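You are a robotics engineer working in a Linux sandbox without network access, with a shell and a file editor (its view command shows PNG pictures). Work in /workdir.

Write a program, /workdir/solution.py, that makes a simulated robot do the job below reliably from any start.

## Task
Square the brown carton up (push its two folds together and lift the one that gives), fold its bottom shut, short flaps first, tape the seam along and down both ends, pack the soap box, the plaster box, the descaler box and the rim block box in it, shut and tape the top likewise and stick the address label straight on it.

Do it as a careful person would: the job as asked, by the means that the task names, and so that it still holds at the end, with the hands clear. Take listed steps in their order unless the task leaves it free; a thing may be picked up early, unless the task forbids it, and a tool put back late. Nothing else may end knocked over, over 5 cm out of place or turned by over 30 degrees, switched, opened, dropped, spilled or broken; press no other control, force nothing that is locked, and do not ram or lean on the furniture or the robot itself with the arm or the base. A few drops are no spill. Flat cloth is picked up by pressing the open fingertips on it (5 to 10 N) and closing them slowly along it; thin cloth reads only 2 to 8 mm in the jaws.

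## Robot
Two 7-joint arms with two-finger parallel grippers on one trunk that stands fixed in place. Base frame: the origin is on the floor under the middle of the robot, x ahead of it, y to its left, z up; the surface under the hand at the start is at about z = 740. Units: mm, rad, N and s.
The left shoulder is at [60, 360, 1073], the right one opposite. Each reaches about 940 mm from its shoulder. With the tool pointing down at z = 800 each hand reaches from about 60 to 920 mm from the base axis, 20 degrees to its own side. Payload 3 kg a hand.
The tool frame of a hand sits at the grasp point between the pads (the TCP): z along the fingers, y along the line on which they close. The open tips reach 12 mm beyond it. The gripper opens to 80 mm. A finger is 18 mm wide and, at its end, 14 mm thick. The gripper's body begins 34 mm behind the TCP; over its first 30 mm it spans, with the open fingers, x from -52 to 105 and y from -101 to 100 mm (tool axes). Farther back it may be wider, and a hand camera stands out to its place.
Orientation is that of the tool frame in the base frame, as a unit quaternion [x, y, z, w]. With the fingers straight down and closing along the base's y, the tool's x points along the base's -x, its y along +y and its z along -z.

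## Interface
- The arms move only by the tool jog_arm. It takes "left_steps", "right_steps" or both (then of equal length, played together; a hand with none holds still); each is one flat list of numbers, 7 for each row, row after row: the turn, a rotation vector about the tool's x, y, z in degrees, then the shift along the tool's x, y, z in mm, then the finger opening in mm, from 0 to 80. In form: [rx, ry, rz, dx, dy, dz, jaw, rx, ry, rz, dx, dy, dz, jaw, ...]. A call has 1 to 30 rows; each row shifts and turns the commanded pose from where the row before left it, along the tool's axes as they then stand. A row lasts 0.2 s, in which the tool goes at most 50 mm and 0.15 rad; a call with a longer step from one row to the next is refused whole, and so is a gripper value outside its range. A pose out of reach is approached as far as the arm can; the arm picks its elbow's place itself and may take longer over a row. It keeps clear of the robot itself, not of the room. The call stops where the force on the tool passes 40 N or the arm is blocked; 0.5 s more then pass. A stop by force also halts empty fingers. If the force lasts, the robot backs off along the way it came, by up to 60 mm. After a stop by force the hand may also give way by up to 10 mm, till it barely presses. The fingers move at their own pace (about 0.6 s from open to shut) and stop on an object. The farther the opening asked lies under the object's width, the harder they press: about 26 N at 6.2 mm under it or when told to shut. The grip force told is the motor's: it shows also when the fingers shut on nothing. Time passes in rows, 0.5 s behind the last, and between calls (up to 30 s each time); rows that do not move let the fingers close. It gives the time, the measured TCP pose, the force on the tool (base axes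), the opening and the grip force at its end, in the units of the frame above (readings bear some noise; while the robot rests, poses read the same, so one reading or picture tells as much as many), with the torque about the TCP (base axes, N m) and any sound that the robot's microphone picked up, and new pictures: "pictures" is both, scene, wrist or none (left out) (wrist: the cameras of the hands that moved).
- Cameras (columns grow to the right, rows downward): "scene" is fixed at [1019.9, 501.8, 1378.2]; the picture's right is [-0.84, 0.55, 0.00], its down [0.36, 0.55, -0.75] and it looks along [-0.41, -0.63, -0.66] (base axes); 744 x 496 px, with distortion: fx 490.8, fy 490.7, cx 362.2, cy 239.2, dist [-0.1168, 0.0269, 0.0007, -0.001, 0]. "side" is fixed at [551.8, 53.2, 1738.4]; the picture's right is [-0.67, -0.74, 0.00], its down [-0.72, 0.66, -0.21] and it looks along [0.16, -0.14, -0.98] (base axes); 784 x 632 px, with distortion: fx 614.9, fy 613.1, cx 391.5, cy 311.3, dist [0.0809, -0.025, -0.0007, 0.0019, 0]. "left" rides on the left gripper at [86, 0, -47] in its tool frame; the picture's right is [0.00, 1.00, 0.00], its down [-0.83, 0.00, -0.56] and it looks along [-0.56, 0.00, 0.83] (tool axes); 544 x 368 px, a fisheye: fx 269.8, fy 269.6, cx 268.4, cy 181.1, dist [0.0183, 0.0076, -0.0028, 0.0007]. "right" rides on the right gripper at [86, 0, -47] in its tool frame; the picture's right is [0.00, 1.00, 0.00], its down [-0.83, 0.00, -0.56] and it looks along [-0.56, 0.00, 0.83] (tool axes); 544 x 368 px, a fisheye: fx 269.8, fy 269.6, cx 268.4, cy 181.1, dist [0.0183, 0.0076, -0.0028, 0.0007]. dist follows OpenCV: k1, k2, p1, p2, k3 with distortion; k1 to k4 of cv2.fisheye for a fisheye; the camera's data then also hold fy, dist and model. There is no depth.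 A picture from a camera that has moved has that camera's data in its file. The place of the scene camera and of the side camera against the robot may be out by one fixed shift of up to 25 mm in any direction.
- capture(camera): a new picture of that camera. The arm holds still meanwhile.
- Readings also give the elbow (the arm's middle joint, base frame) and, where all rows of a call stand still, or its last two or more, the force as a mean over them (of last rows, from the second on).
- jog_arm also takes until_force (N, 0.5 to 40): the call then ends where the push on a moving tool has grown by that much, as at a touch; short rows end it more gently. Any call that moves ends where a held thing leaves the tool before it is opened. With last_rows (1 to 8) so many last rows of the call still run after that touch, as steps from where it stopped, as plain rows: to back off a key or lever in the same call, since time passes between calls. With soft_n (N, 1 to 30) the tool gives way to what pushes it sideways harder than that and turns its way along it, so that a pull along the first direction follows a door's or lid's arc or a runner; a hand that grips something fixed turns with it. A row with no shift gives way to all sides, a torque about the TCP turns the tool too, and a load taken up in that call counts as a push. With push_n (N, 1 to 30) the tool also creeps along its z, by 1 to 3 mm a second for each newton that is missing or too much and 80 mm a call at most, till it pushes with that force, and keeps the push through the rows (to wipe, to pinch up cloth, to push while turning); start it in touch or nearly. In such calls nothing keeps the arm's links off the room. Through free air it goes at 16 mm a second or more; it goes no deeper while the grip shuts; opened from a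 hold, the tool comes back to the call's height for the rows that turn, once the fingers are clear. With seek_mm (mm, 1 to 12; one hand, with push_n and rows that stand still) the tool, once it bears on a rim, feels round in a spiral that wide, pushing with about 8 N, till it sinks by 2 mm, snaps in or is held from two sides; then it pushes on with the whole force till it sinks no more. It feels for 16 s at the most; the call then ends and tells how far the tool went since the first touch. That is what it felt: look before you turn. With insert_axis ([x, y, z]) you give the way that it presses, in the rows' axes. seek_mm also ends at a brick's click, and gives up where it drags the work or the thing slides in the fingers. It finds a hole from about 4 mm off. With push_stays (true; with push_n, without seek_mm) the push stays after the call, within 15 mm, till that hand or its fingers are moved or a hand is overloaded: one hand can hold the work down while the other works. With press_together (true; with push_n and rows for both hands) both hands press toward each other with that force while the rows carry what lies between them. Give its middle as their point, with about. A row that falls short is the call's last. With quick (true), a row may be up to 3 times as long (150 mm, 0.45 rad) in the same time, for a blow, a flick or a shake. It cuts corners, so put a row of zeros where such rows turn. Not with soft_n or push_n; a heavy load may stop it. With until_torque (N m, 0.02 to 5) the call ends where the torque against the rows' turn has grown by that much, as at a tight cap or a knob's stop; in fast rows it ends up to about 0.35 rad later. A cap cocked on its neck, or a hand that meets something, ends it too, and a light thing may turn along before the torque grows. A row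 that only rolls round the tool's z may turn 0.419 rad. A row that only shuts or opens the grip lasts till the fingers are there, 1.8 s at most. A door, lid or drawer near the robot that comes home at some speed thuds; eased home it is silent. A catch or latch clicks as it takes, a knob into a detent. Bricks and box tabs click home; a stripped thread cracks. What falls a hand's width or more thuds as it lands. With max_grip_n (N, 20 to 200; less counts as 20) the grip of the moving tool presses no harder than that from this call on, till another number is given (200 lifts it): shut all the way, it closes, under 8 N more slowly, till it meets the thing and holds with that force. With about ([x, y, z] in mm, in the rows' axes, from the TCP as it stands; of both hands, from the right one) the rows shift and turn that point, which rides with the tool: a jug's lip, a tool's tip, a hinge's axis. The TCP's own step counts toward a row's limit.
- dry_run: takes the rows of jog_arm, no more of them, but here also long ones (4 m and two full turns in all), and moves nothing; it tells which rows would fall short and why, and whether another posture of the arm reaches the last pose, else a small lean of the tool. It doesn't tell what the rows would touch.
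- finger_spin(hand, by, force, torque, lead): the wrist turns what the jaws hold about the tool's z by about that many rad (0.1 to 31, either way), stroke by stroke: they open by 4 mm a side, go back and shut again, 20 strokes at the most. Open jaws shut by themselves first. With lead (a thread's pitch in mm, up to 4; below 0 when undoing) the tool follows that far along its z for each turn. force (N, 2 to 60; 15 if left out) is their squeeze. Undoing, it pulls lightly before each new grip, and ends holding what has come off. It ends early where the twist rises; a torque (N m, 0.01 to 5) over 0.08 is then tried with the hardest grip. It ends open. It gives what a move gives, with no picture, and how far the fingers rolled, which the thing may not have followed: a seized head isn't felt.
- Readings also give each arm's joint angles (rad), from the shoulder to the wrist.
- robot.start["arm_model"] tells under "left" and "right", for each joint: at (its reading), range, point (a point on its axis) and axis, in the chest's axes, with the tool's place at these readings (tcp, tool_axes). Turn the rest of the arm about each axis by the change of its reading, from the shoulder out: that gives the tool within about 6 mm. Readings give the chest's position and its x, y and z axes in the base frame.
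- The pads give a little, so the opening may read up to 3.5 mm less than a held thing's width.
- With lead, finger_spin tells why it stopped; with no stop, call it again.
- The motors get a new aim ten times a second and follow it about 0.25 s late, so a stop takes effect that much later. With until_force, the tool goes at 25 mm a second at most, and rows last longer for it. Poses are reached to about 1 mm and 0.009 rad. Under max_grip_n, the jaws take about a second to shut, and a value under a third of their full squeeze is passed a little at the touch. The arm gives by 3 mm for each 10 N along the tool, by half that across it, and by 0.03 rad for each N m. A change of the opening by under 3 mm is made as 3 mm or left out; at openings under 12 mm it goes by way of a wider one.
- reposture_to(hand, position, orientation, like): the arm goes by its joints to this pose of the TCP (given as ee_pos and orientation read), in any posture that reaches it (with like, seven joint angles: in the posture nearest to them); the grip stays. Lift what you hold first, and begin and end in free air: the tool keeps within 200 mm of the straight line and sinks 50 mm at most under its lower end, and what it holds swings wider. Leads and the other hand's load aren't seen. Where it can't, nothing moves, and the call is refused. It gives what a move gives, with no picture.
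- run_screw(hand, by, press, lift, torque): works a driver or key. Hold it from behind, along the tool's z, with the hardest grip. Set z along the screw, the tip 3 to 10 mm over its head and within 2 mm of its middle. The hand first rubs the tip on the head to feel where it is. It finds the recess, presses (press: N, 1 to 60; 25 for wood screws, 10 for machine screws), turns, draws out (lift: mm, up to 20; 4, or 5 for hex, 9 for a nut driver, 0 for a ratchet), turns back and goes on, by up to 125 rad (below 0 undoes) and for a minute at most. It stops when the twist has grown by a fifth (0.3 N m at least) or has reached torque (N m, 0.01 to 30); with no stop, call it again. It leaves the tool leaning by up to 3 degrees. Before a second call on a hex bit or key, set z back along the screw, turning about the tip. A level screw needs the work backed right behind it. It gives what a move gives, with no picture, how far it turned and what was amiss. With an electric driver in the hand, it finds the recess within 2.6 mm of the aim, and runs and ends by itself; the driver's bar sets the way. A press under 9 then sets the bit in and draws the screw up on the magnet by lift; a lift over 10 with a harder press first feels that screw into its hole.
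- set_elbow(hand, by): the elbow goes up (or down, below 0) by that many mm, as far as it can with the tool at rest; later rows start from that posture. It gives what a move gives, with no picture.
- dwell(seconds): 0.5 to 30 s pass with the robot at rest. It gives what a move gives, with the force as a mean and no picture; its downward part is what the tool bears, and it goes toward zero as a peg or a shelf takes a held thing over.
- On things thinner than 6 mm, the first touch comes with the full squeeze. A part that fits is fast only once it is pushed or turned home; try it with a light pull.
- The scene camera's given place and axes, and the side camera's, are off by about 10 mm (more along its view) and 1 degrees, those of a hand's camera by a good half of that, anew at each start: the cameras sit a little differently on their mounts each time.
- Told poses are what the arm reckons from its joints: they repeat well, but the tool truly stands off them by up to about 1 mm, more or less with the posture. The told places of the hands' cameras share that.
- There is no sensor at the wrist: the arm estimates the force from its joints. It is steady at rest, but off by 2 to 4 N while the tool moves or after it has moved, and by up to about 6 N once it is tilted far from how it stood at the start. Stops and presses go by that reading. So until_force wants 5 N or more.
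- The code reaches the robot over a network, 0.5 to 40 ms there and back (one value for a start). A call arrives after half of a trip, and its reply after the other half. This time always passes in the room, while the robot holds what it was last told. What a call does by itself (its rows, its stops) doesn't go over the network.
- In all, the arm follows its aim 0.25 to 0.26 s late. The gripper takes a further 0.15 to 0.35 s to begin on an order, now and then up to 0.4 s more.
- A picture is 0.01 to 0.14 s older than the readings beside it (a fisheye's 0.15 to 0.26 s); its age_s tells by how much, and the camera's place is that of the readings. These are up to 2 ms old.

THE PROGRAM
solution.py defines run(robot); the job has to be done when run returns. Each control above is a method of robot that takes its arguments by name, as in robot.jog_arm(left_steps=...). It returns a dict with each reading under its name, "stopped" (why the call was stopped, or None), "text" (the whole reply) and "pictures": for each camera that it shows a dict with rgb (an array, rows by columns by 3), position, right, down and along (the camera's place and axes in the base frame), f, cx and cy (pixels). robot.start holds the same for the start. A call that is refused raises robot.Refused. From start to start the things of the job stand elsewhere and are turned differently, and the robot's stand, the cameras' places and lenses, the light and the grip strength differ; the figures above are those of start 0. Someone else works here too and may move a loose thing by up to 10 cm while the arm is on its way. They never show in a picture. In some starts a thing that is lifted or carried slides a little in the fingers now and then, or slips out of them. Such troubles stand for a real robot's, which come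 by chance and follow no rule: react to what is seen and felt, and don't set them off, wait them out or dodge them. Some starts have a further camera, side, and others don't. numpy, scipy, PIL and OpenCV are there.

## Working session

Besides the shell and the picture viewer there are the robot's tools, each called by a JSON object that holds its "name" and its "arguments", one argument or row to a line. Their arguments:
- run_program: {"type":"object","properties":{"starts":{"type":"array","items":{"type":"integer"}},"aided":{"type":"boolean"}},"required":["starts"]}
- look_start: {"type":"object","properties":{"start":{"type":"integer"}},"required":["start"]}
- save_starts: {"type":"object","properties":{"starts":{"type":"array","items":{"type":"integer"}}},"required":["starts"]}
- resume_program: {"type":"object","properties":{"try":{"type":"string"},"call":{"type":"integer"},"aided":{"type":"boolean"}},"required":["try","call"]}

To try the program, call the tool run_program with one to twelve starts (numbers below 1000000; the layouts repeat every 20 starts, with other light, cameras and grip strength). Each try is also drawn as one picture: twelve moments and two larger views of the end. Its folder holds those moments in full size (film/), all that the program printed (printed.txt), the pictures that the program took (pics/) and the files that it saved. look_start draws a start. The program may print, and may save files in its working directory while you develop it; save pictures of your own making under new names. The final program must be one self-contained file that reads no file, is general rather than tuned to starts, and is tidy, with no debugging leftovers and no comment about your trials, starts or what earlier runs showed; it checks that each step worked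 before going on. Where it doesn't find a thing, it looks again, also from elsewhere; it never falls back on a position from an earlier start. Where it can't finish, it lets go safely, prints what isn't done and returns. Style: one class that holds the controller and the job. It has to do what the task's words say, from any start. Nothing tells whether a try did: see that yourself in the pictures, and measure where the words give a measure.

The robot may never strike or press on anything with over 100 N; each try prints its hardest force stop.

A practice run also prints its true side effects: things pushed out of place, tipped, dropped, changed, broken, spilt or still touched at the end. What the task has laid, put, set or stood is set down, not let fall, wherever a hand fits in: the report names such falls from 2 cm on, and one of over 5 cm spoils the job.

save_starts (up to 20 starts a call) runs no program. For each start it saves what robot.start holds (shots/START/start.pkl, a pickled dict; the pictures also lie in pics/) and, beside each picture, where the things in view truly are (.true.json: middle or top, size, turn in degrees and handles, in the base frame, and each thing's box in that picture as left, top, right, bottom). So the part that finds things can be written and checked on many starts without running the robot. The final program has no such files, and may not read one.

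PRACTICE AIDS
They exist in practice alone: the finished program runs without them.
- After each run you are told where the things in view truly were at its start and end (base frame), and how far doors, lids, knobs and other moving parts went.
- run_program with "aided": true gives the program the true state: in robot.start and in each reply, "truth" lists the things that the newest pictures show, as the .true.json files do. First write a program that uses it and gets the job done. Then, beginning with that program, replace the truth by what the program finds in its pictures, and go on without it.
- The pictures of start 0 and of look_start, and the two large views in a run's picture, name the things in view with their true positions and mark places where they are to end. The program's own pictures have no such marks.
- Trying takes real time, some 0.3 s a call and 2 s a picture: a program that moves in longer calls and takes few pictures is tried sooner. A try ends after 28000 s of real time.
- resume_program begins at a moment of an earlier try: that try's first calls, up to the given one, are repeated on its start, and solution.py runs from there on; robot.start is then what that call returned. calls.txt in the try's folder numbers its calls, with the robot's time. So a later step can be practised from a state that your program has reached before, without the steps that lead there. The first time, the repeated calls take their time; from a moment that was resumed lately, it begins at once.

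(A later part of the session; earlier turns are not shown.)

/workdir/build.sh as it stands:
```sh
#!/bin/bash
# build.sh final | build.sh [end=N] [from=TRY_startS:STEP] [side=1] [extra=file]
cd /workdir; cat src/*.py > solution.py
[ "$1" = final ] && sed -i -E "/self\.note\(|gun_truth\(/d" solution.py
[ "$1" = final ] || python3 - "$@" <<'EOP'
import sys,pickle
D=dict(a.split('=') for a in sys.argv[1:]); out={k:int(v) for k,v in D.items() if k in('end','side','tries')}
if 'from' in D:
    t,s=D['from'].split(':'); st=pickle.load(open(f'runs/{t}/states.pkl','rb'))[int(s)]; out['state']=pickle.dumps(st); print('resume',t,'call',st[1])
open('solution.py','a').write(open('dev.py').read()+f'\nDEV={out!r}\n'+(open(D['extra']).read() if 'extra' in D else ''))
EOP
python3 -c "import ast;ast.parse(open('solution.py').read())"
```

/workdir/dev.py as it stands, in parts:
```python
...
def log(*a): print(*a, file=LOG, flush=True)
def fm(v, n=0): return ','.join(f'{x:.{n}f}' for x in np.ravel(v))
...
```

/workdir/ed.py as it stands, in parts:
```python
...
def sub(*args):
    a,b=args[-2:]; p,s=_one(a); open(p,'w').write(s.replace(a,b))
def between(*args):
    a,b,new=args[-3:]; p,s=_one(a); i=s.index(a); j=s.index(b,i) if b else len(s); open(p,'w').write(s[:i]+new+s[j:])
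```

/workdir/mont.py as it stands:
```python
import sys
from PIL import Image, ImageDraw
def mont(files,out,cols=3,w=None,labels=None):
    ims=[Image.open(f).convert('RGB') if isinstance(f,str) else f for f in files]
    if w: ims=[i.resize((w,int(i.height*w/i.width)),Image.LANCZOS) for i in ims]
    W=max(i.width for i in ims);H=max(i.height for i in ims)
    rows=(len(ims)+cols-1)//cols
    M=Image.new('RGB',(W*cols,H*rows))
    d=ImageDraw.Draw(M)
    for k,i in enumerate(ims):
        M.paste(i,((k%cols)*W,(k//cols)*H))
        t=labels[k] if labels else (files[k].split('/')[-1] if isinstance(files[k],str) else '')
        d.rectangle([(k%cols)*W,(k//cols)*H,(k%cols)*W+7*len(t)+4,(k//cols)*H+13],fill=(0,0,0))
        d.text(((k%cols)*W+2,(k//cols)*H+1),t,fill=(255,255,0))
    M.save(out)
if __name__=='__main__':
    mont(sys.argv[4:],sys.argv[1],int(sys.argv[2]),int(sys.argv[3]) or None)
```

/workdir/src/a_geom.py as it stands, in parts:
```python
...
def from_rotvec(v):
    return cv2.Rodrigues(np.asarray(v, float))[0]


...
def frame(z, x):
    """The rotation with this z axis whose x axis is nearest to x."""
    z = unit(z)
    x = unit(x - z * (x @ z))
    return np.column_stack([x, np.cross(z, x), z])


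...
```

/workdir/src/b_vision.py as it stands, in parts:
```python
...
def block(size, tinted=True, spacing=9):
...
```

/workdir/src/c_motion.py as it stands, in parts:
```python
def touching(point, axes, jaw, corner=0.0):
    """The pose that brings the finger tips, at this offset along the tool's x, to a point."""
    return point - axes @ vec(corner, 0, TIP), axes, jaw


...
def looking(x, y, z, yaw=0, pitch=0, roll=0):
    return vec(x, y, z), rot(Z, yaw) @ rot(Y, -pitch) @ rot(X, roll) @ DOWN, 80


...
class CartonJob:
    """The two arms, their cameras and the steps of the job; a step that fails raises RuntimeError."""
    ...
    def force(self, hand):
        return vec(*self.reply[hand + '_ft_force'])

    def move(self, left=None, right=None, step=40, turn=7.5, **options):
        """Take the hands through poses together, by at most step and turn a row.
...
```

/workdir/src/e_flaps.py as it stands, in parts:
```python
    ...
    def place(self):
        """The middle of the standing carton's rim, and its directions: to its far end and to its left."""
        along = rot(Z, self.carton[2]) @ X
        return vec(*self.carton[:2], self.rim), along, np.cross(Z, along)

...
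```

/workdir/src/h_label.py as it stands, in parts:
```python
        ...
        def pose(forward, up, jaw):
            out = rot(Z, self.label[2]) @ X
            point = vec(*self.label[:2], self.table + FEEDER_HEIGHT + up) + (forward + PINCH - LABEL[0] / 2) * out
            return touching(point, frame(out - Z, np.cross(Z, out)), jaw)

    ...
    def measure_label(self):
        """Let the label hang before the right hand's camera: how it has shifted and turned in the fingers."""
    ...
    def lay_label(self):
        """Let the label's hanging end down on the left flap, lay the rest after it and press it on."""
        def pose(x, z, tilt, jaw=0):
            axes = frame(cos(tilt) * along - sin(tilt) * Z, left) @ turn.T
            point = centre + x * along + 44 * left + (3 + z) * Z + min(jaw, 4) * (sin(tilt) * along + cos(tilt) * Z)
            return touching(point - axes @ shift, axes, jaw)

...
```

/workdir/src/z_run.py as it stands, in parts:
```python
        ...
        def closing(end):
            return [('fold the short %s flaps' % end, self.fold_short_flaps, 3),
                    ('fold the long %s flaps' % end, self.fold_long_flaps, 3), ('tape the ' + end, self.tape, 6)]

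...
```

```bash
cd /workdir; cat > solution.py <<'EOF'
import numpy as np
from scipy.spatial.transform import Rotation
from PIL import Image
def run(robot):
    R=Rotation.from_quat(robot.start['left_orientation']).as_matrix()
    def show(r,tag):
        for t in r.get('truth') or []:
            if t['name'] in ('address label',): print(tag,r.get('left_ee_pos'),r.get('left_gripper_width'),t['centre'],t['yaw'],t['tilt'])
    # right hand to a side view
    from math import radians as rd
    def rot(a,d): return Rotation.from_rotvec(np.array(a,float)*rd(d)).as_matrix()
    DOWN=np.diag([-1.,1,-1])
    p0=np.array(robot.start['right_ee_pos']);R0=Rotation.from_quat(robot.start['right_orientation']).as_matrix()
    p1=np.array([640,-300,900.]);R1=rot([0,0,1],75)@rot([0,1,0],-45)@DOWN
    n=16;rows=[];tw=Rotation.from_matrix(R0.T@R1).as_rotvec()
    for i in range(n):
        Ri=R0@Rotation.from_rotvec(tw*i/n).as_matrix()
        rows+=list(np.degrees(tw/n))+list(Ri.T@(p1-p0)/n)+[80]
    robot.jog_arm(right_steps=[float(x) for x in rows])
    show(robot.capture(camera='right'),'start')
    r=robot.jog_arm(left_steps=[0,0,0,0,0,0,14]*4); show(robot.capture(camera='right'),'open')
    d=R.T@np.array([-0.9455,0.3256,0])*8
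    for i in range(5):
        r=robot.jog_arm(left_steps=([0,0,0]+[float(x/2) for x in d]+[14])*2); show(robot.capture(camera='right'),'back')
EOF
```

```text
(no output)
```

{"name": "resume_program", "arguments": {
  "try": "095_start209",
  "call": 417,
  "aided": true
}}

```text
start 209: the program ran to its end; ended at 916 s after 14 calls; force stops 0; side effects: none; picture: runs/106_start209/film.png
truly, at the start (base frame, mm): brown carton middle [760.0, -165.0, 742.0], turned -90.0 degrees; soap box middle [770.0, 40.0, 755.0], turned -87.0 degrees; brown carton inside top [715.0, -165.0, 828.0], turned -90.0 degrees; plaster box middle [770.0, 165.0, 753.0], turned -94.0 degrees; descaler box middle [675.0, 40.0, 757.0], turned -92.0 degrees; rim block box middle [675.0, 165.0, 756.0], turned -85.0 degrees; address label middle [895.0, 70.0, 815.0], turned -90.0 degrees; brown carton back bottom flap middle [666.0, -335.0, 752.0], turned to 0.0 degrees (shut 90.0, open 0.0); brown carton right bottom flap middle [670.0, -370.0, 745.0], turned to -0.0 degrees (shut 90.0, open 0.0); brown carton front bottom flap middle [666.0, -165.0, 742.0], turned to 0.0 degrees (shut 90.0, open 0.0); brown carton left bottom flap middle [670.0, -130.0, 749.0], turned to 0.0 degrees (shut 90.0, open 0.0); brown carton back wall middle [760.0, -335.0, 752.0], turned to 178.0 degrees (shut 90.0, open 0.0); brown carton right wall middle [760.0, -370.0, 745.0], turned to 2.0 degrees (shut 90.0, open 0.0); brown carton left wall middle [760.0, -130.0, 749.0], turned to 2.0 degrees (shut 90.0, open 0.0); brown carton back top flap middle [854.0, -335.0, 752.0], turned to 0.0 degrees (shut 90.0, open 0.0); brown carton right top flap middle [850.0, -370.0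, 745.0], turned to -0.0 degrees (shut 90.0, open 0.0)
truly, at the end (base frame, mm): brown carton middle [703.0, -99.0, 792.0], turned -19.0 degrees; address label middle [692.0, -141.0, 845.0], turned -109.0 degrees; brown carton left top flap middle [601.0, -155.0, 839.0], turned to 90.0 degrees (shut 90.0, open 0.0); brown carton front top flap middle [689.0, -140.0, 843.0], turned to 90.3 degrees (shut 90.0, open 0.0); brown carton back top flap middle [662.0, -223.0, 843.0], turned to 90.2 degrees (shut 90.0, open 0.0); brown carton left wall middle [560.0, -141.0, 792.0], turned to 89.4 degrees (shut 90.0, open 0.0); brown carton back wall middle [647.0, -264.0, 792.0], turned to 90.6 degrees (shut 90.0, open 0.0); brown carton front bottom flap middle [689.0, -140.0, 742.0], turned to 90.0 degrees (shut 90.0, open 0.0); brown carton right top flap middle [749.0, -208.0, 839.0], turned to 90.0 degrees (shut 90.0, open 0.0); brown carton right wall middle [790.0, -222.0, 792.0], turned to 89.4 degrees (shut 90.0, open 0.0); red tape gun middle [794.0, -590.0, 769.0], turned 9.0 degrees; label feeder middle [922.0, 70.0, 777.0], turned -90.0 degrees
truly, parts that move: brown carton back bottom flap turns from 90 (shut) to 0 (open) degrees: 0 at the start, 0 to 90 on the way, 90 at the end; brown carton right bottom flap turns from 90 (shut) to 0 (open) degrees: -0 at the start, -0 to -0 on the way, -0 at the end; brown carton front bottom flap turns from 90 (shut) to 0 (open) degrees: 0 at the start, 0 to 90 on the way, 90 at the end; brown carton left bottom flap turns from 90 (shut) to 0 (open) degrees: 0 at the start, 0 to 0 on the way, 0 at the end; brown carton back wall turns from 90 (shut) to 0 (open) degrees: 178 at the start, 90.6 to 178 on the way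, 90.6 at the end; brown carton right wall turns from 90 (shut) to 0 (open) degrees: 2 at the start, 2 to 89.4 on the way, 89.4 at the end; brown carton left wall turns from 90 (shut) to 0 (open) degrees: 2 at the start, 2 to 89.4 on the way, 89.4 at the end; brown carton back top flap turns from 90 (shut) to 0 (open) degrees: 0 at the start, 0 to 90.2 on the way, 90.2 at the end
start None None [685.0, -138.0, 877.0] -109.0 59
open None None [698.0, -143.0, 859.0] -109.0 1
back None None [694.0, -141.0, 857.0] -109.0 12
back None None [692.0, -141.0, 845.0] -109.0 0
back None None [692.0, -141.0, 845.0] -109.0 0
back None None [692.0, -141.0, 845.0] -109.0 0
back None None [692.0, -141.0, 845.0] -109.0 0
```

```bash
cd /workdir; ls runs/106_start209/pics; python3 mont.py v/a.png 3 544 $(ls runs/106_start209/pics/*right.png | tail -7 | head -6)
```

```text
475_right.json
475_right.png
477_right.json
477_right.png
479_right.json
479_right.png
481_right.json
481_right.png
483_right.json
483_right.png
485_right.json
485_right.png
487_right.json
487_right.png
```

View /workdir/v/a.png

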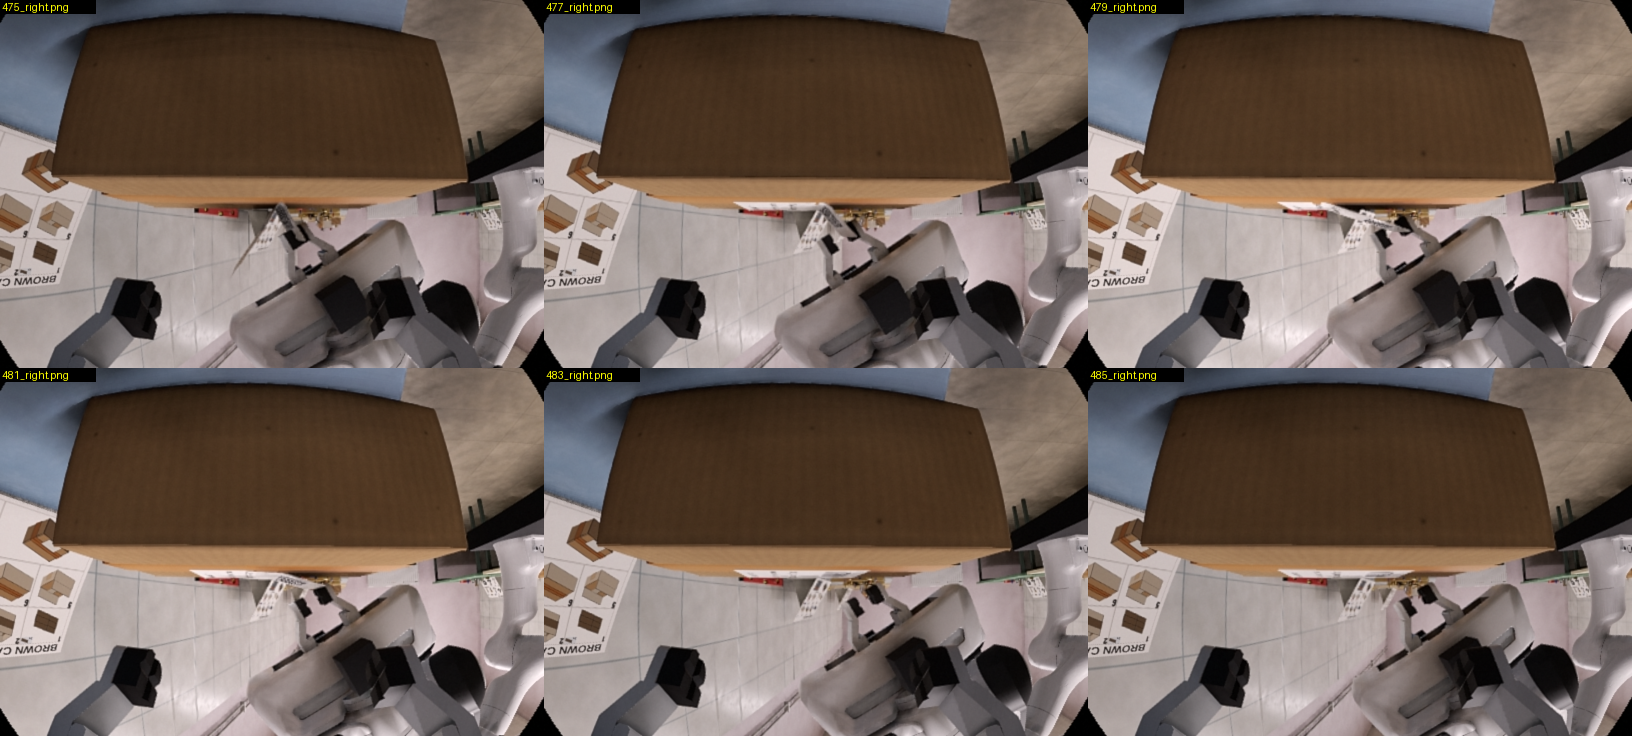

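```bash
cd /workdir; cat src/f_tape.py
```

```text
    # ------------------------------------------------------------ taping

    def find_gun(self):
        """Where the tape gun lies; if it has fallen on an edge, it is tipped flat again first."""
        views = []
        for place in ((600, -480, self.table + 270, -20, -10), (660, -560, self.table + 250, 20, -10)):
            self.move(right=looking(*place))
            views += self.look('right')
        found = []
        for (height, turn), back in product(GUN_STANCES, (0, 180)):
            model = resting_gun(self.table, height, turn)
            guess = spot(views, 'red', (128, 24), self.table + height + 11, (560, 1000, -800, -380))
            if guess is None:
                raise RuntimeError('the tape gun is not to be seen')
            place, _ = fit(model, guess - (0, 0, back), (12, 12, 8), views, GUN_COLOUR)
            found.append((judge(model, place, views, GUN_COLOUR)[0], place, model(place)[1]))
        _, place, (_, roll, axes) = max(found, key=lambda entry: entry[0])
        if axes[2, 2] < 0.5:
            way, top = -axes[:, 2], roll + 53.5 * Z
            self.stroke('right', pressing(top + 17 * way, rot(Z, place[2]) @ rot(Y, -20) @ DOWN),
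                        tipping(way, top[2] - self.table))
            raise RuntimeError('the tape gun did not lie flat')
        return place

    def holding_gun(self, position, axes, jaw=0):
        """The right hand's pose that has the tape gun here."""
        offset, turn = self.gun_hold
        return position - axes @ turn.T @ offset, axes @ turn.T, jaw

    def over_gun(self, place, up, jaw=0):
        return self.holding_gun(vec(*place[:2], self.table + GUN_HEIGHT + up), rot(Z, place[2]), jaw)

    def take_gun(self):
        """Take the tape gun by its handle, leaning so that its butt comes to rest under the camera."""
        self.gun_hold = GUN_HAND.T @ -GUN_GRASP, GUN_HAND.T
        place = self.find_gun()
        self.move(right=self.over_gun(place, 75, 60))
        self.trim('right')
        close, share = fit(resting_gun(self.table, *GUN_STANCES[0]), place, (8, 8, 3), self.look('right'), GUN_COLOUR)
        if share < 0.5 or norm((close - place) * (0.5, 1, 1)) > 6:
            raise RuntimeError('the tape gun is no longer there')
        self.move(right=[self.over_gun(place, 45, 44), self.over_gun(place, 0, 44)], step=15, max_grip_n=200)
        if self.gun_place is None:
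            self.gun_place = place
        if not self.shut('right', 23, 200):
            raise RuntimeError('the tape gun is not between the fingers')
        self.move(right=self.over_gun(place, 150), step=15)
        self.move(right=(vec(690, -520, self.table + 270),), step=15)
        gun_truth(self)

    def rolling(self, x, z, tilt, side=0):
        """The right hand's pose that has the gun's roller here on the carton, its handle raised by tilt."""
        centre, along, left = self.place()
        axes = frame(-left, cos(tilt) * along - sin(tilt) * Z)
        return self.holding_gun(centre + x * along + side * left + z * Z - axes @ ROLLER, axes)

    def roller(self):
        """Where the gun's roller is: along the carton, to its left and over its rim."""
        (position, axes, _), (offset, turn) = self.pose('right'), self.gun_hold
        return (position + axes @ (offset + turn @ ROLLER) - self.place()[0]) @ rot(Z, self.carton[2])

    def roll(self, *path, step=4):
        """Take the roller through these places, and tell what was heard meanwhile."""
        self.heard = []
        self.move(right=[self.rolling(*point) for point in path], step=step, turn=3 if step < 10 else 5)
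        return ' '.join(self.heard)

    def measure_gun(self):
        """Hold the gun over the seam and see from the near end how it lies in the fingers."""
        def held(p):
            axes = tool_axes @ turn @ from_rotvec(np.radians(p[3:]))
            return position + axes @ (turn.T @ offset + p[:3]), axes

        centre, along, left = self.place()
        self.roll((100, 110, 80, -130), (140, 95, 80), step=25)
        self.move((centre - 110 * along + 190 * Z, rot(left, -50) @ frame(-Z, -along), 80))
        views = self.look('left')
        (position, tool_axes, _), (offset, turn) = self.pose('right'), self.gun_hold
        found, share = fit(lambda p: gun_parts(*held(p)), np.zeros(6), (12, 1, 6, 1, 7, 2), views, GUN_COLOUR)
        if share < 0.5:
            raise RuntimeError('the tape gun is not in the hand as it should be')
        origin, axes = held(found)
        self.gun_hold = tool_axes.T @ (origin - position), tool_axes.T @ axes
        gun_truth(self)
        return views

    def bear_down(self, idle):
        """Press the left fingers on the flaps until these are shut and the carton cannot slide."""
        for _ in range(3):
            position, axes, _ = self.pose('left')
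            high = (position + axes @ vec(9, 0, TIP))[2] - self.rim - 2.2
            force = self.force('left')[2] - idle
            deeper = max(1.3 * high, (22 - force) / 2)
            if deeper < 1 or force > 27:
                return
            self.move(moved(self.aim['left'], -min(deeper, 6) * Z), step=3)

    def hold_flaps(self, views):
        """Press both long flaps shut with a left finger on each, and so drag the carton in reach of the gun."""
        def pose(shift, up, jaw, lean=15):
            centre, along, left = self.place()
            return touching(centre - 70 * along + shift * left + up * Z, rot(left, -lean) @ frame(-Z, -along), jaw, 9)

        self.move(pose(0, 130, 80))
        self.trim('left')
        self.locate(views + self.look('left'), 12, (12, 0, 12, 0))
        idle = self.force('left')[2]
        self.move([pose(*point) for point in riding_flaps(WIDTH / 2, self.carton[[4, 6]], -3)], step=8)
        self.bear_down(idle)
        self.carton[4:] = 90
        way = self.misplacement()[0]
        way = way * (abs(way) > 12) * self.place()[1]
        self.move(moved(self.aim['left'], way), step=3)
        self.carton[:2] += way[:2] / 2
        self.locate(self.look('left'), 8 + norm(way) / 2, (3, 0, 3, 0), 0.3)
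        position, axes, jaw = self.aim['left']
        tips, tilted = position + axes @ vec(9, 0, TIP), rot(axes[:, 1], -15) @ axes
        self.move(touching(tips, tilted, jaw, 9), turn=3)

    def start_tape(self):
        """Dab the tape's end on the far wall, briskly because the gun slowly gives way in the fingers."""
        self.roll((160, 60, 90), (160, -46, 100), step=25)
        self.trim('right')
        self.roll((150, -46, 98), step=10)
        for z in (-46, -37, -26, -8):
            for depth in (117, 111):
                if 'rip' in self.roll(*[(x, z, 98) for x in (150, 150, depth, depth, depth, 150)], step=45):
                    break

    def end_tape(self):
        """Dab the tape down the near wall, ever deeper as the carton may give way, and tilt the blade into it."""
        self.roll((-135, 25, 40), (-156, 25, 34), (-156, -9, 27), step=10)
        for x, z in ((-129, -9), (-125, -20), (-121, -30), (-117, -39), (-113, -46)):
            self.roll((-146, z, 27), step=10)
            if 'snap' in self.roll((x, z, 27), (x, z, 27), (-140, z, 27)) and z < -30:
                break
        self.roll((-140, -42, 27), (-112, -42, 27))
        for tilt in (35, 45, 55):
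            if 'snap' in self.roll((-112, -42, tilt)):
                break
        self.roll((-160, -40, 50), (-190, -20, 55), step=8)

    def feel_top(self, x, tilt):
        """Let the roller down on the seam, and allow for how far the gun has crept out of the fingers."""
        self.roll((150, 45, 90), (x, 45, tilt), step=10)
        idle = self.force('right')[2]
        self.move(right=self.rolling(x, 0, tilt), step=2, until_force=8)
        self.wait('right', 2)
        pressing = self.force('right')[2] - idle
        creep = self.pose('right')[0][2] + pressing / 2.5 - self.rolling(x, BOARD + 12, tilt)[0][2]
        self.note('creep', creep, pressing)
        offset, turn = self.gun_hold
        self.gun_hold = offset + creep * turn[:, 0], turn

    def tape_seam(self):
        """Lay tape up the far end, along the seam and down the near end, and cut it."""
        def holder(x, y, up):
            return touching(centre + x * along + y * left + up * Z, rot(along, -45) @ frame(-Z, left), 80, 9)

        self.hold_flaps(self.measure_gun())
        centre, along, left = self.place()
        self.start_tape()
        self.feel_top(107, 80)
        self.roll((107, 9, 80), (-5, 8, 80), step=6)

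        # The flaps are held by tape now, so the left hand makes way and only keeps the carton still.
        self.move(moved(self.aim['left'], 25 * Z), step=5)
        self.move([moved(self.aim['left'], 35 * Z - 40 * along + 30 * left),
                   (centre - 120 * along + 170 * left + 90 * Z, rot(along, -30) @ frame(-Z, left - along), 80),
                   holder(-30, 80, 45), holder(-30, 48, 15)])
        self.trim('left')
        idle = self.force('left')[2]
        self.move(holder(-30, 48, -5), step=3)
        self.bear_down(idle)
        self.roll((-60, 4, 62), (-112, -2, 46), (-124, 0, 44), step=6)
        self.end_tape()
        self.taped = True
        self.move(moved(self.aim['left'], 80 * Z))
        gun_truth(self)

    def return_gun(self):
        place, (x, side, _) = self.gun_place, self.roller()
        if side > -150:
            self.roll((1.05 * x, 95, 75, side - 30), (np.clip(x, -120, 100), 110, 80, -200), step=25)
        self.move(right=[(vec(690, -520, self.table + 310), *self.over_gun(place, 0)[1:]),
                         self.over_gun(place, 100), self.over_gun(place, 25)], step=25, turn=5)
        self.move(right=self.over_gun(place, 0), step=4)
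        self.wait('right', 3, 44)
        self.gun_place = None
        self.move(right=self.over_gun(place, 150, 44), step=25)
        self.rest(*HANDS)

    def bare_length(self, views):
        """How much of the tape's way, along the seam and down both ends, has the hue of the card beside it."""
        centre, along, left = self.place()
        ways = [(end * along, centre + end * (LENGTH / 2 + BOARD) * along - np.outer(range(12, 48, 2), Z))
                for end in (1, -1)] + [(Z, centre + BOARD * Z + np.outer(range(-108, 109, 2), along))]
        across = np.outer((-14, -10, -6, 6, 10, 14, -52, -46, -40, 40, 46, 52), left)
        bare = 0
        for normal, points in ways:
            contrast = np.zeros(len(points))
            for view in views:
                pixels = project(view, points[:, None] + across)
                hues = lookup(view.colours, pixels)[..., :2]
                change = np.linalg.norm(np.median(hues[:, :6], axis=1) - np.median(hues[:, 6:], axis=1), axis=1)
                shown = lookup(view.free, pixels).all(axis=1) & ((view.origin - points) @ normal > 0)
                contrast = np.maximum(contrast, shown * change)
            self.note('contrast', 100 * contrast[::1 if len(points) < 30 else 8])
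            bare += 2 * int((contrast < 0.07).sum())
        return bare

    def check_tape(self):
        centre, along, left = self.place()
        self.move((centre - 150 * along + 20 * left + 90 * Z, rot(left, -10) @ frame(-Z, -along), 80))
        views = self.look('left')
        self.rest('left')
        self.move(right=[(centre + 60 * along - 200 * left + 150 * Z, frame(-Z, -left), 80),
                         (centre + 130 * along - 90 * left + 110 * Z, rot(along, 10) @ frame(-Z, along - left), 80)])
        views += self.look('right')
        self.move(right=(centre + 60 * along - 200 * left + 150 * Z, frame(-Z, -left), 80))
        self.rest('right')
        self.locate(views, 15, (0, 0, 0, 0))
        self.taped = self.bare_length(views) <= 4
        if not self.taped:
            raise RuntimeError('the tape does not cover the seam and both ends')

    def tape(self):
        if not self.taped:
            self.straighten()
            self.take_gun()
            self.tape_seam()
            self.return_gun()
        self.check_tape()

    def tidy_gun(self):
        """Put the tape gun back in its place if it slipped from the fingers on its way there."""
        if self.gun_place is not None:
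            self.take_gun()
            self.return_gun()

    # ------------------------------------------------------------ turning the carton over

    def quarter_turn(self, start, heading, end, last_heading, leans):
        """Take the carton between the hands at start, tip it away from the robot and set it down at end."""
        def clamp(point, axes, depth):
            along, left, _ = axes.T
            return [touching(point + side * (88.5 - depth) * left,
                             frame(sin(lean) * along - side * cos(lean) * left, -along), 50, 9 if lean else 0)
                    for side, lean in zip((1, -1), leans)]

        def carried(part):
            point = start + part * (end - start)
            point[2] = self.table + 16 + (vec(start[2], end[2]) - self.table) @ (cos(90 * part), sin(90 * part))
            return clamp(point, rot(Z, heading + part * (last_heading - heading)) @ rot(Y, 90 * part), 5)

        first, last = rot(Z, heading), rot(Z, last_heading) @ rot(Y, 90)
        if self.aim['left'][1][2, 2] < -0.9:
            self.move_both([clamp(start + 120 * Z, first, -70), clamp(start + 20 * Z, first, -30)], step=25)
        self.move(*clamp(start, first, -12), step=25)
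        self.trim(*HANDS)
        self.move(*clamp(start, first, 5), step=3)
        self.note('clamp', (self.force('left') - self.force('right')) @ first[:, 1])
        if (self.force('left') - self.force('right')) @ first[:, 1] < 8:
            raise RuntimeError('the carton is not between the hands')
        self.move_both([carried(part) for part in np.linspace(0, 1, 10)], step=20, turn=6)
        self.move(*clamp(end, last, 5), step=4)
        self.move(*clamp(end, last, -25), step=6)

    def turn_over(self):
        """Stand the carton on its taped bottom, by two quarter turns."""
        centre, along, _ = self.place()
        table = self.table
        self.quarter_turn(vec(*centre[:2], table + 143) - 50 * along, self.carton[2], vec(645, -165, table + 173.5), 0,
                          (20, 0))
        goal, heading = vec(636, -146, table + 85), -19
        self.quarter_turn(vec(606.5, -165, table + 150), 0, goal + 26.5 * rot(Z, heading) @ X, heading, (20, 10))
        out = rot(Z, heading) @ Y
        self.move(moved(self.aim['left'], 35 * out + 180 * Z), moved(self.aim['right'], -35 * out + 180 * Z))
        self.rim, self.lower_flaps = table + HEIGHT + 1, 90
        self.carton = vec(*goal[:2], heading, 90, 0, 0, 0, 0)
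        self.rest(*HANDS)
        self.review()
        if self.carton[4:].max() > 25:
            raise RuntimeError('the carton does not stand open')
```

```bash
cd /workdir; cat src/d_square.py src/e_flaps.py; cat ed.py
```

```text
    # ------------------------------------------------------------ squaring the carton up

    def find_flat(self):
        views = []
        for place in ((650, -290, self.table + 290, 0, -22), (660, -170, self.table + 270, -40, -12)):
            self.move(right=looking(*place))
            views += self.look('right')
        self.rest('right')
        guess = spot(views, 'brown', (LENGTH + WIDTH, HEIGHT + 2 * FLAP), self.table + 8, (480, 1020, -620, 100))
        if guess is None:
            raise RuntimeError('the flat carton is not to be seen')
        heading = guess[2] - 180
        wall = guess[:2] - WIDTH / 2 * (rot(Z, heading) @ X)[:2]
        self.lying, share = fit(lying_model(self.table), (*wall, heading, 2), (14, 14, 5, 0), views, 'brown')
        if share < 0.6:
            raise RuntimeError('the carton does not lie flat')

    def confirm_flat(self):
        """From just above its folds: see that there is still card close inside all four of its edges."""
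        views, axes = self.look(*HANDS), rot(Z, self.lying[2])
        run, side = np.tile(np.linspace(-1, 1, 21), (2, 1)), np.outer((-1, 1), np.ones(21))
        ring = np.stack([np.vstack([side, run]) * ((LENGTH + WIDTH) / 2 - 9) + WIDTH / 2,
                         np.vstack([run, side]) * (HEIGHT / 2 + FLAP - 9), np.full((4, 21), 8)], axis=-1)
        share, count = seen_share(views, [tint(view, 'brown') for view in views],
                                  vec(*self.lying[:2], self.table) + ring @ axes.T)
        if (share.sum(axis=1) < 0.7 * (count > 0).sum(axis=1)).any():
            raise RuntimeError('the flat carton is no longer there')

    def bring_flat(self):
        """Slide the flat carton, by its side edges, to where both hands reach its folds."""
        goal = vec(660, -176, -90)

        def grip(place, squeeze, height):
            along = rot(Z, place[2]) @ X
            away = np.cross(Z, along)
            wall = vec(place[0], place[1], self.table + height) - 93 * away
            return (touching(wall - (117 - squeeze) * along, rot(away, 4) @ frame(-Z, -along), 50, -9),
                    touching(wall + (288 - squeeze) * along, rot(away, -14) @ frame(-Z, along), 50, -9))

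        for _ in range(4):
            self.find_flat()
            if norm(self.lying[:2] - goal[:2]) < 7 and abs(self.lying[2] - goal[2]) < 2.5:
                return
            self.move(*grip(self.lying, -8, 90))
            self.move(*grip(self.lying, -8, 55))
            self.trim(*HANDS)
            self.confirm_flat()
            self.move(*grip(self.lying, -8, 2), step=10)
            self.move(*grip(self.lying, 4, 2), step=4)
            self.move_both([grip(self.lying[:3] + part * (goal - self.lying[:3]), 4, 2)
                            for part in (0.25, 0.5, 0.75, 1)], step=10, turn=1.5)
            self.move_both([grip(goal, -6, 3), grip(goal, -6, 130)], step=20)
            self.rest(*HANDS)
        raise RuntimeError('the flat carton does not slide into place')

    def move_both(self, pairs, **options):
        return self.move([pair[0] for pair in pairs], [pair[1] for pair in pairs], **options)

    def square_up(self):
        """Open the carton until it is square, take it between the hands and stand it up, bottom on top."""
        self.bring_flat()
        along = rot(Z, self.lying[2]) @ X
        away = np.cross(Z, along)
        hinge = vec(*self.lying[:2], self.table + BOARD) + LENGTH / 2 * along

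        def tips(side, point, lean, corner=-9):
            return touching(point, rot(away, side * lean) @ frame(-Z, side * along), 50, corner)

        def left(rise, lean, squeeze):
            return tips(-1, hinge + (LENGTH - squeeze) * (sin(rise) * Z - cos(rise) * along), lean)

        def right(rise, lean, squeeze, overlap=6):
            outward, under = cos(rise) * along + sin(rise) * Z, sin(rise) * along - cos(rise) * Z
            point = hinge + (WIDTH - squeeze) * outward
            point = point + rot(away, lean) @ (min(3, rise / 8) * along - overlap * Z)
            if rise > 30:
                point = point + under * max(0, BOARD - (point - hinge) @ under)
            return tips(1, point, lean)

        # Feel the table beside the folds, push the folds together and lift the right one.
        beside = moved(left(0, 5, -9), -BOARD * Z), moved(right(1.9, -5, -9), -3.1 * Z)
        self.move_both([[moved(pose, height * Z) for pose in beside] for height in (90, 55)])
        self.trim(*HANDS)
        self.confirm_flat()
        self.move(*[moved(pose, 6 * Z) for pose in beside], step=8)
        for depth in (3, 5, 7):
            self.move(*[moved(pose, -depth * Z) for pose in beside], step=1)
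            self.note('touch', [(self.pose(h)[0][2] - pose[0][2], self.force(h)[2]) for h, pose in zip(HANDS, beside)])
            if min(self.force(hand)[2] for hand in HANDS) > 6:
                break
        self.move(moved(left(0, 5, -9), -Z), right(1.9, -5, -9), step=3)
        self.note('beside', [(self.pose(h)[0][2] - pose[0][2], self.force(h)[2]) for h, pose in zip(HANDS, beside)])
        self.move(moved(left(0, 5, 11), -Z), right(1.9, -5, 11), step=5)
        self.move([moved(left(0, 5, squeeze), -Z) for squeeze in (11, 11, 10, 3)],
                  [right(6, -4, 11), right(12, 2, 11), right(22, 10, 9), right(36, 15, 2)], step=8)
        views = self.look(*HANDS)
        shut, opened = (judge(lying_model(self.table), np.r_[self.lying[:3], corner], views, 'brown')[0]
                        for corner in (2, 35))
        self.note('pop', shut, opened)
        if opened < shut:
            self.move(moved(left(0, 5, -9), 100 * Z), right(40, 15, -30))
            raise RuntimeError('the folds did not give')

        # Raise the left fold until the carton stands on a short wall, then push it square.
        stages = (12, 42, 17), (25, 48, 19), (38, 54, 22), (52, 58, 28), (64, 62, 35)
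        self.move_both([(left(rise, min(45, 7 + 0.8 * rise), 1), right(other, lean, 1, 8))
                        for rise, other, lean in stages], step=10)
        self.move_both([(left(64, left_lean, 0), right(rise, lean, 1, 6 if rise > 5 else 4))
                        for left_lean, rise, lean in ((55, 45, 32), (68, 28, 27), (80, 12, 22), (90, 4, 20))], step=12)
        middle = hinge + WIDTH / 2 * along + 155 * Z

        def pusher(depth, up=0):
            return tips(-1, middle - (88.5 - depth) * along + up * Z, 90, 0)

        def plate(depth, up=0):
            return touching(middle + (88.5 - depth) * along + up * Z, frame(-along, -away), 80)

        def slant(corner):
            return cos(corner) / sin(corner)

        self.move([pusher(-103, 35), pusher(-164 * slant(63))], step=10)
        self.move(right=[tips(1, hinge + 188 * along + 25 * Z, 25), tips(1, hinge + 192 * along + 110 * Z, 50),
                         plate(-8, 35), plate(101 * slant(63) - 5)], step=15)
        self.move_both([(pusher(-164 * slant(corner)), plate(101 * slant(corner) - 3)) for corner in (70, 80, 90)],
                       step=10)
        self.move(pusher(5), plate(5), step=3)
        if (self.force('right') - self.force('left')) @ along < 8:
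            raise RuntimeError('the carton is not between the hands')

        def carry(point, turned, roll=0):
            tip = point - 83.5 * turned @ along - 9 * sin(roll) * turned @ along
            position, axes, jaw = plate(5)
            return (touching(tip, rot(Z, roll) @ turned @ pusher(5)[1], 50),
                    (point + turned @ (position - middle), turned @ axes, jaw))

        heading, roll = -20, 14
        swing = heading - 90 - self.lying[2]
        start = middle + 30 * Z
        goal = vec(686, -175, self.table + FLAP + HEIGHT / 2 - 1) + 35 * rot(Z, heading) @ X
        self.move_both([carry(start + part * (goal + 62 * Z - start),
                              rot(Z, part * (swing + roll)) @ rot(-along, 90 * part)) for part in np.linspace(0, 1, 7)],
                       step=15, turn=6)
        self.move_both([carry(goal + (62 - 52 * part) * Z, rot(Z, swing + roll * (1 - part)) @ rot(-along, 90),
                              roll * part) for part in (1 / 3, 2 / 3, 1)], step=10)
        holding = carry(goal, rot(Z, swing) @ rot(-along, 90), roll)
        self.move(*holding, step=4)
        out = rot(Z, heading) @ Y
        self.move(moved(holding[0], 15 * out), moved(holding[1], -15 * out), step=5)
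        self.move(moved(holding[0], 30 * out + 150 * Z), moved(holding[1], -30 * out + 150 * Z))
        self.rim, self.lower_flaps = self.table + FLAP + HEIGHT - 0.5, 0
        self.carton = vec(691, -177, heading, 90, 0, 0, 0, 0)

    # ------------------------------------------------------------ folding flaps

    def place(self):
        """The middle of the standing carton's rim, and its directions: to its far end and to its left."""
        along = rot(Z, self.carton[2]) @ X
        return vec(*self.carton[:2], self.rim), along, np.cross(Z, along)

    def locate(self, views, drift=20, flaps=(8, 8, 8, 8), least=0.4):
        """Follow the standing carton, which is known within this drift and its flaps within these angles."""
        model = standing_model(self.rim, self.lower_flaps)
        span = (drift, drift, drift / 3, 2 if self.lower_flaps else drift / 3, *flaps)
        found, share = fit(model, self.carton, span, views, 'brown', [i for i in range(4, 8) if span[i] > 8])
        if share < least:
            raise RuntimeError('the carton is not where it should be')
        self.carton = found

    def review(self):
        """Look at the standing carton afresh, however far its flaps are folded."""
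        self.move(looking(560, 0, self.rim + 200, -45), looking(560, -330, self.rim + 200, 45))
        views, model = self.look(*HANDS), standing_model(self.rim, self.lower_flaps)
        fits = [fit(model, (*self.carton[:4], *flaps), (35, 35, 12, 5, 12, 12, 12, 12), views, 'brown', range(4, 8))[0]
                for flaps in FLAP_STAGES]
        self.carton = max(fits, key=lambda p: judge(model, p, views, 'brown')[0])
        self.locate(views, 8, (10, 10, 10, 10))
        self.rest(*HANDS)

    def misplacement(self):
        """The way from the carton to where the tape gun reaches both of its ends: along it, across it and round."""
        return (WORK_PLACE - self.carton[:3]) @ rot(Z, self.carton[2])

    def straighten(self):
        """Slide the standing carton sideways and round, between both hands, into line with the work place."""
        def clamp(place, depth, up=0):
            along, left, _ = rot(Z, place[2]).T
            point = vec(*place[:2], self.rim - 28 + up) - 55 * along
            return [touching(point + side * (WIDTH / 2 + BOARD - depth) * left,
                             rot(along, -52 * side) @ frame(-Z, side * left), 80, -9) for side in (1, -1)]

        if norm(self.misplacement()[1:] / (13, 4)) < 1:
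            return
        start, goal = self.carton[:3].copy(), WORK_PLACE - self.misplacement()[0] * rot(Z, WORK_PLACE[2]) @ X
        self.rest(*HANDS)
        self.move_both([clamp(start, -50, 170), clamp(start, -35, 40)])
        self.trim(*HANDS)
        self.move(*clamp(start, -10), step=15)
        self.move(*clamp(start, 7), step=3)
        self.move_both([clamp(start + part * (goal - start), 7) for part in (0.5, 1)], step=6, turn=1.5)
        self.move(*clamp(goal, -10), step=5)
        self.move_both([clamp(goal, -35, 40), clamp(goal, -50, 170)], step=25)
        self.carton[:3] = goal
        self.rest(*HANDS)
        self.review()
        if norm(self.misplacement()[1:] / (13, 4)) > 1.4:
            raise RuntimeError('the carton does not slide into place')

    def fold_short_flaps(self):
        """Bend both short flaps far in, each with the inner finger of one hand, so that they stay down."""
        def pose(end, inward, up):
            centre, along, left = self.place()
            lean, jaw = rot(left, -12), 80 if end < 0 else 66
            point = centre + end * (LENGTH / 2 - inward) * along + (up - 4) * Z + end * (jaw / 2 + 14) * lean @ along
            return touching(point, lean @ frame(-Z, -end * left), jaw, 26)

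        def bending(angle):
            if angle <= 90:
                return 46 * sin(angle) - BOARD * cos(angle), 50 * cos(angle) + BOARD * sin(angle)
            lever = 32 - 0.16 * (angle - 90)
            return lever + 14, (lever * cos(angle) + BOARD) / sin(angle) - 0.15 * (angle - 90)

        centre, along, left = self.place()
        self.move((centre + 180 * left - 60 * along + 170 * Z, rot(along, -40) @ frame(-Z, left - along), 80),
                  (centre - 180 * left + 60 * along + 170 * Z, rot(along, 40) @ frame(-Z, -along), 80))
        self.locate(self.look(*HANDS), 30)
        self.taped = False
        self.move(pose(-1, -20, 125), pose(1, -14, 104))
        self.trim(*HANDS)
        self.locate(self.look(*HANDS), 6)
        self.move(pose(-1, -20, 55), pose(1, -14, 55), step=15)
        self.move_both([(pose(-1, *bending(angle)), pose(1, *bending(angle)))
                        for angle in (10, 30, 60, 90, 110, 120, 134)], step=8)
        self.move_both([(pose(-1, 39, 6), pose(1, 39, 6)), (pose(-1, 20, 45), pose(1, 20, 45)),
                        (pose(-1, -10, 125), pose(1, 0, 104))], step=12)
        self.carton[[5, 7]] = 62
        self.locate(self.look(*HANDS), 15, (8, 15, 8, 15))
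        if self.carton[[5, 7]].min() < 55:
            raise RuntimeError('a short flap springs back too far')

    def fold_long_flaps(self):
        """While the right hand keeps the short flaps down, fold the long ones over them by their edges."""
        def pose(side, inward, up, lean, offset, overlap=0):
            centre, along, left = self.place()
            axes = rot(along, -side * lean) @ frame(-Z, left)
            point = centre + offset * along + side * (WIDTH / 2 - inward) * left + up * Z + overlap * axes[:, 2]
            return touching(point, axes, 80, 9 * side)

        def on_edge(side, angle, press):
            return pose(side, 85 * sin(angle) - BOARD * cos(angle), 85 * cos(angle) + BOARD * sin(angle) - press,
                        np.interp(angle, (15, 80), (90, 58)), -145, 16)

        def keeper(shift, up, jaw=80, sideways=-4):
            centre, along, left = self.place()
            point = centre + shift * along + sideways * left + up * Z
            return touching(point, rot(along, 30) @ frame(-Z, left), jaw, -9)

        def bend(hand, side, first, last):
            self.move(**{hand: [on_edge(side, angle, 4) for angle in np.linspace(first, last, 6)]}, step=5)

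        def land(hand, side):
            angle = self.carton[5 + side] if self.carton[5 + side] > 12 else 0
            self.move(**{hand: on_edge(side, angle, -18)}, step=20)
            self.trim(hand)
            self.move(**{hand: on_edge(side, angle, -2)}, step=5)
            self.move(**{hand: on_edge(side, angle, 4)}, step=2)
            return angle

        centre, along, left = self.place()
        self.move([pose(1, -70, 170, 30, -125), pose(1, -110, 110, 60, -125)])
        if self.carton[6] < 30:
            self.move(right=[(centre - 40 * left + 190 * Z, rot(along, 15) @ frame(-Z, -along), 80),
                             keeper(0, 170, 80, 5)])
            self.locate(self.look(*HANDS), 6, (4, 10, 4, 10))
            self.move(right=[keeper(0, 130, 80, 5), keeper(0, 70)], step=25)
            self.trim('right')
            self.move(right=[keeper(*point) for point in riding_flaps(LENGTH / 2, self.carton[[7, 5]], -8)], step=8)
            self.carton[[5, 7]] = 91
            self.locate(self.look(*HANDS), 15, (6, 0, 6, 0))
            self.move(pose(1, -50, 125, 80, -135))
            bend('left', 1, land('left', 1), 45)
            out = self.aim['right'][1][:, 2]
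            self.move(right=[moved(self.aim['right'], -30 * out), moved(self.aim['right'], -120 * out),
                             pose(-1, -30, 130, 70, -100), on_edge(-1, 0, -25)], step=15)
            bend('left', 1, 52, 86)
            self.move([on_edge(1, angle, 0) for angle in (70, 55, 40)]
                      + [on_edge(1, 30, -50), pose(1, -80, 130, 50, -125)], step=12)
            self.carton[5:] = 88, 40, 88
        else:
            self.move(right=[pose(-1, -60, 170, 45, -100), on_edge(-1, 0, -25)], step=25)
        self.locate(self.look(*HANDS), 12, (6, 6, 12, 6))
        bend('right', -1, land('right', -1), 45)
        bend('right', -1, 52, 86)
        self.move(right=[on_edge(-1, angle, 0) for angle in (70, 55, 40)] + [on_edge(-1, 30, -60)], step=12)
        self.move(right=[pose(-1, -60, 170, 45, -100)])
        self.rest(*HANDS)
        self.review()
        if self.carton[[4, 6]].min() < 28:
            raise RuntimeError('a long flap springs back too far')
import glob
def _one(a):
    hits=[(p,s) for p in sorted(glob.glob('/workdir/src/*.py')) for s in [open(p).read()] for _ in range(s.count(a))]
    assert len(hits)==1,(len(hits),a); return hits[0]
def sub(*args):
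    a,b=args[-2:]; p,s=_one(a); open(p,'w').write(s.replace(a,b))
def between(*args):
    a,b,new=args[-3:]; p,s=_one(a); i=s.index(a); j=s.index(b,i) if b else len(s); open(p,'w').write(s[:i]+new+s[j:])
```

```bash
cd /workdir; python3 - <<'EOF'
from ed import sub, between
between("    def measure_label(self):","    def lay_label(self):","")
sub("""            axes = frame(cos(tilt) * along - sin(tilt) * Z, left) @ turn.T
            point = centre + x * along + 44 * left + (3 + z) * Z + min(jaw, 4) * (sin(tilt) * along + cos(tilt) * Z)
            return touching(point - axes @ shift, axes, jaw)
""","""            point = centre + x * along + 44 * left + (3 + z) * Z + min(jaw, 4) * (sin(tilt) * along + cos(tilt) * Z)
            return touching(point, frame(cos(tilt) * along - sin(tilt) * Z, left), jaw)
""")
sub("        shift, turn = self.measure_label()\n","")
sub("SHEET, FEEDER = block((LABEL[1], 1, LABEL[0]), spacing=5), block((144, 120, FEEDER_HEIGHT + 2))","FEEDER = block((144, 120, FEEDER_HEIGHT + 2))")
sub("""(-28, 35, 52),
                                              (-33, 19, 60))], step=4)
        self.move([pose(-33, 19, 60, 14)] * 4)
        self.move([pose(x, z, 60, 14) for x, z in ((-50, 20), (-70, 22), (-90, 50))], step=4)""","""(-27, 38, 52),
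                                              (-32, 26, 60))], step=4)
        self.move([pose(-32, 26, 60, 14)] * 4)
        self.move([pose(x, z, 60, 14) for x, z in ((-38, 20), (-50, 20), (-70, 22), (-90, 50))], step=4)""")
sub("""                ('slide the carton out', self.slide_out, 3), *closing('top'),
                ('peel the label', self.peel_label, 3), ('stick the label on', self.lay_label, 1),
                ('put the tape gun back', self.tidy_gun, 3)]""","""                ('slide the carton out', self.slide_out, 3), *closing('top'),
                ('put the tape gun back', self.tidy_gun, 3), ('peel the label', self.peel_label, 3),
                ('stick the label on', self.lay_label, 1)]""")
EOF
cat > x2.py <<'EOF'
_run=run
def after(job): pass
def run(robot):
    first,n,state=pickle.loads(DEV['state'])
    state['aim']={h:(vec(*robot.start[h+'_ee_pos']),Rotation.from_quat(robot.start[h+'_orientation']).as_matrix(),j) for h,j in zip(HANDS,(0,80))}
    DEV['state']=pickle.dumps((16,n,state))
    play=CartonJob.play
    lay=CartonJob.lay_label
    def lay2(s):
        s.move(right=looking(660,-330,905,75,45)); lay(s)
    CartonJob.lay_label=lay2
    def slow(s,paths,options):
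        ok=play(s,paths,options)
        T={t['name']:t for t in robot.capture(camera='right')['truth']+robot.capture(camera='left')['truth']}
        t=T.get('address label')
        if t:
            centre,along,left=s.place(); p,R,w=s.pose('left'); tip=p+12*R[:,2]
            log('   LABEL',fm((vec(*t['centre'])-centre)@np.c_[along,left,Z]),'yaw',round(t['yaw']+90-s.carton[2],1),'tilt',t['tilt'],'tip',fm((tip-centre)@np.c_[along,left,Z]),'w',round(w),'F',fm(s.force('left')))
        return ok
    CartonJob.play=slow
    _run(robot)
EOF
./build.sh from=096_start209:15 extra=x2.py
```

```text
resume 096_start209 call 417
```

{"name": "resume_program", "arguments": {
  "try": "095_start209",
  "call": 415,
  "aided": true
}}

```text
start 209: the program ran to its end; ended at 938 s after 61 calls; force stops 0; side effects: none; picture: runs/107_start209/film.png
truly, at the start (base frame, mm): brown carton middle [760.0, -165.0, 742.0], turned -90.0 degrees; soap box middle [770.0, 40.0, 755.0], turned -87.0 degrees; brown carton inside top [715.0, -165.0, 828.0], turned -90.0 degrees; plaster box middle [770.0, 165.0, 753.0], turned -94.0 degrees; descaler box middle [675.0, 40.0, 757.0], turned -92.0 degrees; rim block box middle [675.0, 165.0, 756.0], turned -85.0 degrees; address label middle [895.0, 70.0, 815.0], turned -90.0 degrees; brown carton back bottom flap middle [666.0, -335.0, 752.0], turned to 0.0 degrees (shut 90.0, open 0.0); brown carton right bottom flap middle [670.0, -370.0, 745.0], turned to -0.0 degrees (shut 90.0, open 0.0); brown carton front bottom flap middle [666.0, -165.0, 742.0], turned to 0.0 degrees (shut 90.0, open 0.0); brown carton left bottom flap middle [670.0, -130.0, 749.0], turned to 0.0 degrees (shut 90.0, open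 0.0); brown carton back wall middle [760.0, -335.0, 752.0], turned to 178.0 degrees (shut 90.0, open 0.0); brown carton right wall middle [760.0, -370.0, 745.0], turned to 2.0 degrees (shut 90.0, open 0.0); brown carton left wall middle [760.0, -130.0, 749.0], turned to 2.0 degrees (shut 90.0, open 0.0); brown carton back top flap middle [854.0, -335.0, 752.0], turned to 0.0 degrees (shut 90.0, open 0.0); brown carton right top flap middle [850.0, -370.0, 745.0], turned to -0.0 degrees (shut 90.0, open 0.0)
truly, at the end (base frame, mm): brown carton middle [702.0, -99.0, 792.0], turned -19.0 degrees; address label middle [693.0, -141.0, 845.0], turned -109.0 degrees; brown carton back top flap middle [661.0, -223.0, 843.0], turned to 90.2 degrees (shut 90.0, open 0.0); brown carton back wall middle [647.0, -264.0, 792.0], turned to 90.6 degrees (shut 90.0, open 0.0); brown carton right top flap middle [749.0, -208.0, 839.0], turned to 90.0 degrees (shut 90.0, open 0.0); brown carton left top flap middle [600.0, -156.0, 839.0], turned to 90.0 degrees (shut 90.0, open 0.0); brown carton front top flap middle [688.0, -140.0, 843.0], turned to 90.2 degrees (shut 90.0, open 0.0); brown carton right wall middle [790.0, -221.0, 792.0], turned to 89.4 degrees (shut 90.0, open 0.0); brown carton left wall middle [559.0, -142.0, 792.0], turned to 89.4 degrees (shut 90.0, open 0.0); red tape gun middle [794.0, -590.0, 769.0], turned 9.0 degrees; label feeder middle [922.0, 70.0, 777.0], turned -90.0 degrees
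truly, parts that move: brown carton back bottom flap turns from 90 (shut) to 0 (open) degrees: 0 at the start, 0 to 90 on the way, 90 at the end; brown carton right bottom flap turns from 90 (shut) to 0 (open) degrees: -0 at the start, -0 to -0 on the way, -0 at the end; brown carton front bottom flap turns from 90 (shut) to 0 (open) degrees: 0 at the start, 0 to 90 on the way, 90 at the end; brown carton left bottom flap turns from 90 (shut) to 0 (open) degrees: 0 at the start, 0 to 0 on the way, 0 at the end; brown carton back wall turns from 90 (shut) to 0 (open) degrees: 178 at the start, 90.6 to 178 on the way, 90.6 at the end; brown carton right wall turns from 90 (shut) to 0 (open) degrees: 2 at the start, 2 to 89.4 on the way, 89.4 at the end; brown carton left wall turns from 90 (shut) to 0 (open) degrees: 2 at the start, 2 to 89.4 on the way, 89.4 at the end; brown carton back top flap turns from 90 (shut) to 0 (open) degrees: 0 at the start, 0 to 90.2 on the way, 90.2 at the end
```

```bash
cd /workdir; grep -E "LABEL|FIT" runs/107_start209/log.txt | cut -c1-130 | head -9; python3 mont.py v/a.png 3 544 $(ls runs/107_start209/pics/*right.png | tail -20 | head -6); ls runs/107_start209/pics/*right.png | wc -l
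```

```text
   LABEL 47,285,106 yaw 20.0 tilt 55 tip 22,278,143 w 0 F -3,1,1
   LABEL 26,43,76 yaw 1.0 tilt 55 tip 1,44,113 w 0 F -1,1,2
   LABEL 9,43,21 yaw 1.0 tilt 2 tip -32,45,29 w 0 F 1,-0,-2
   LABEL 8,43,20 yaw 1.0 tilt 3 tip -29,44,31 w 14 F -1,2,0
   LABEL -1,44,3 yaw 1.0 tilt 0 tip -87,45,55 w 14 F -2,-2,0
   LABEL -1,44,3 yaw 1.0 tilt 0 tip -28,45,99 w 0 F -1,-1,1
   LABEL -1,44,3 yaw 1.0 tilt 0 tip -28,45,99 w 0 F -1,-1,1
  FIT1 lay_label:1511 white 692.9,-141.0,-18.9 q0.95 from 713,-148,-20 address label=693,-141,845/-109.0 
   LABEL -1,44,3 yaw 1.0 tilt 0 tip 49,44,24 w 0 F -1,-0,0
20
```

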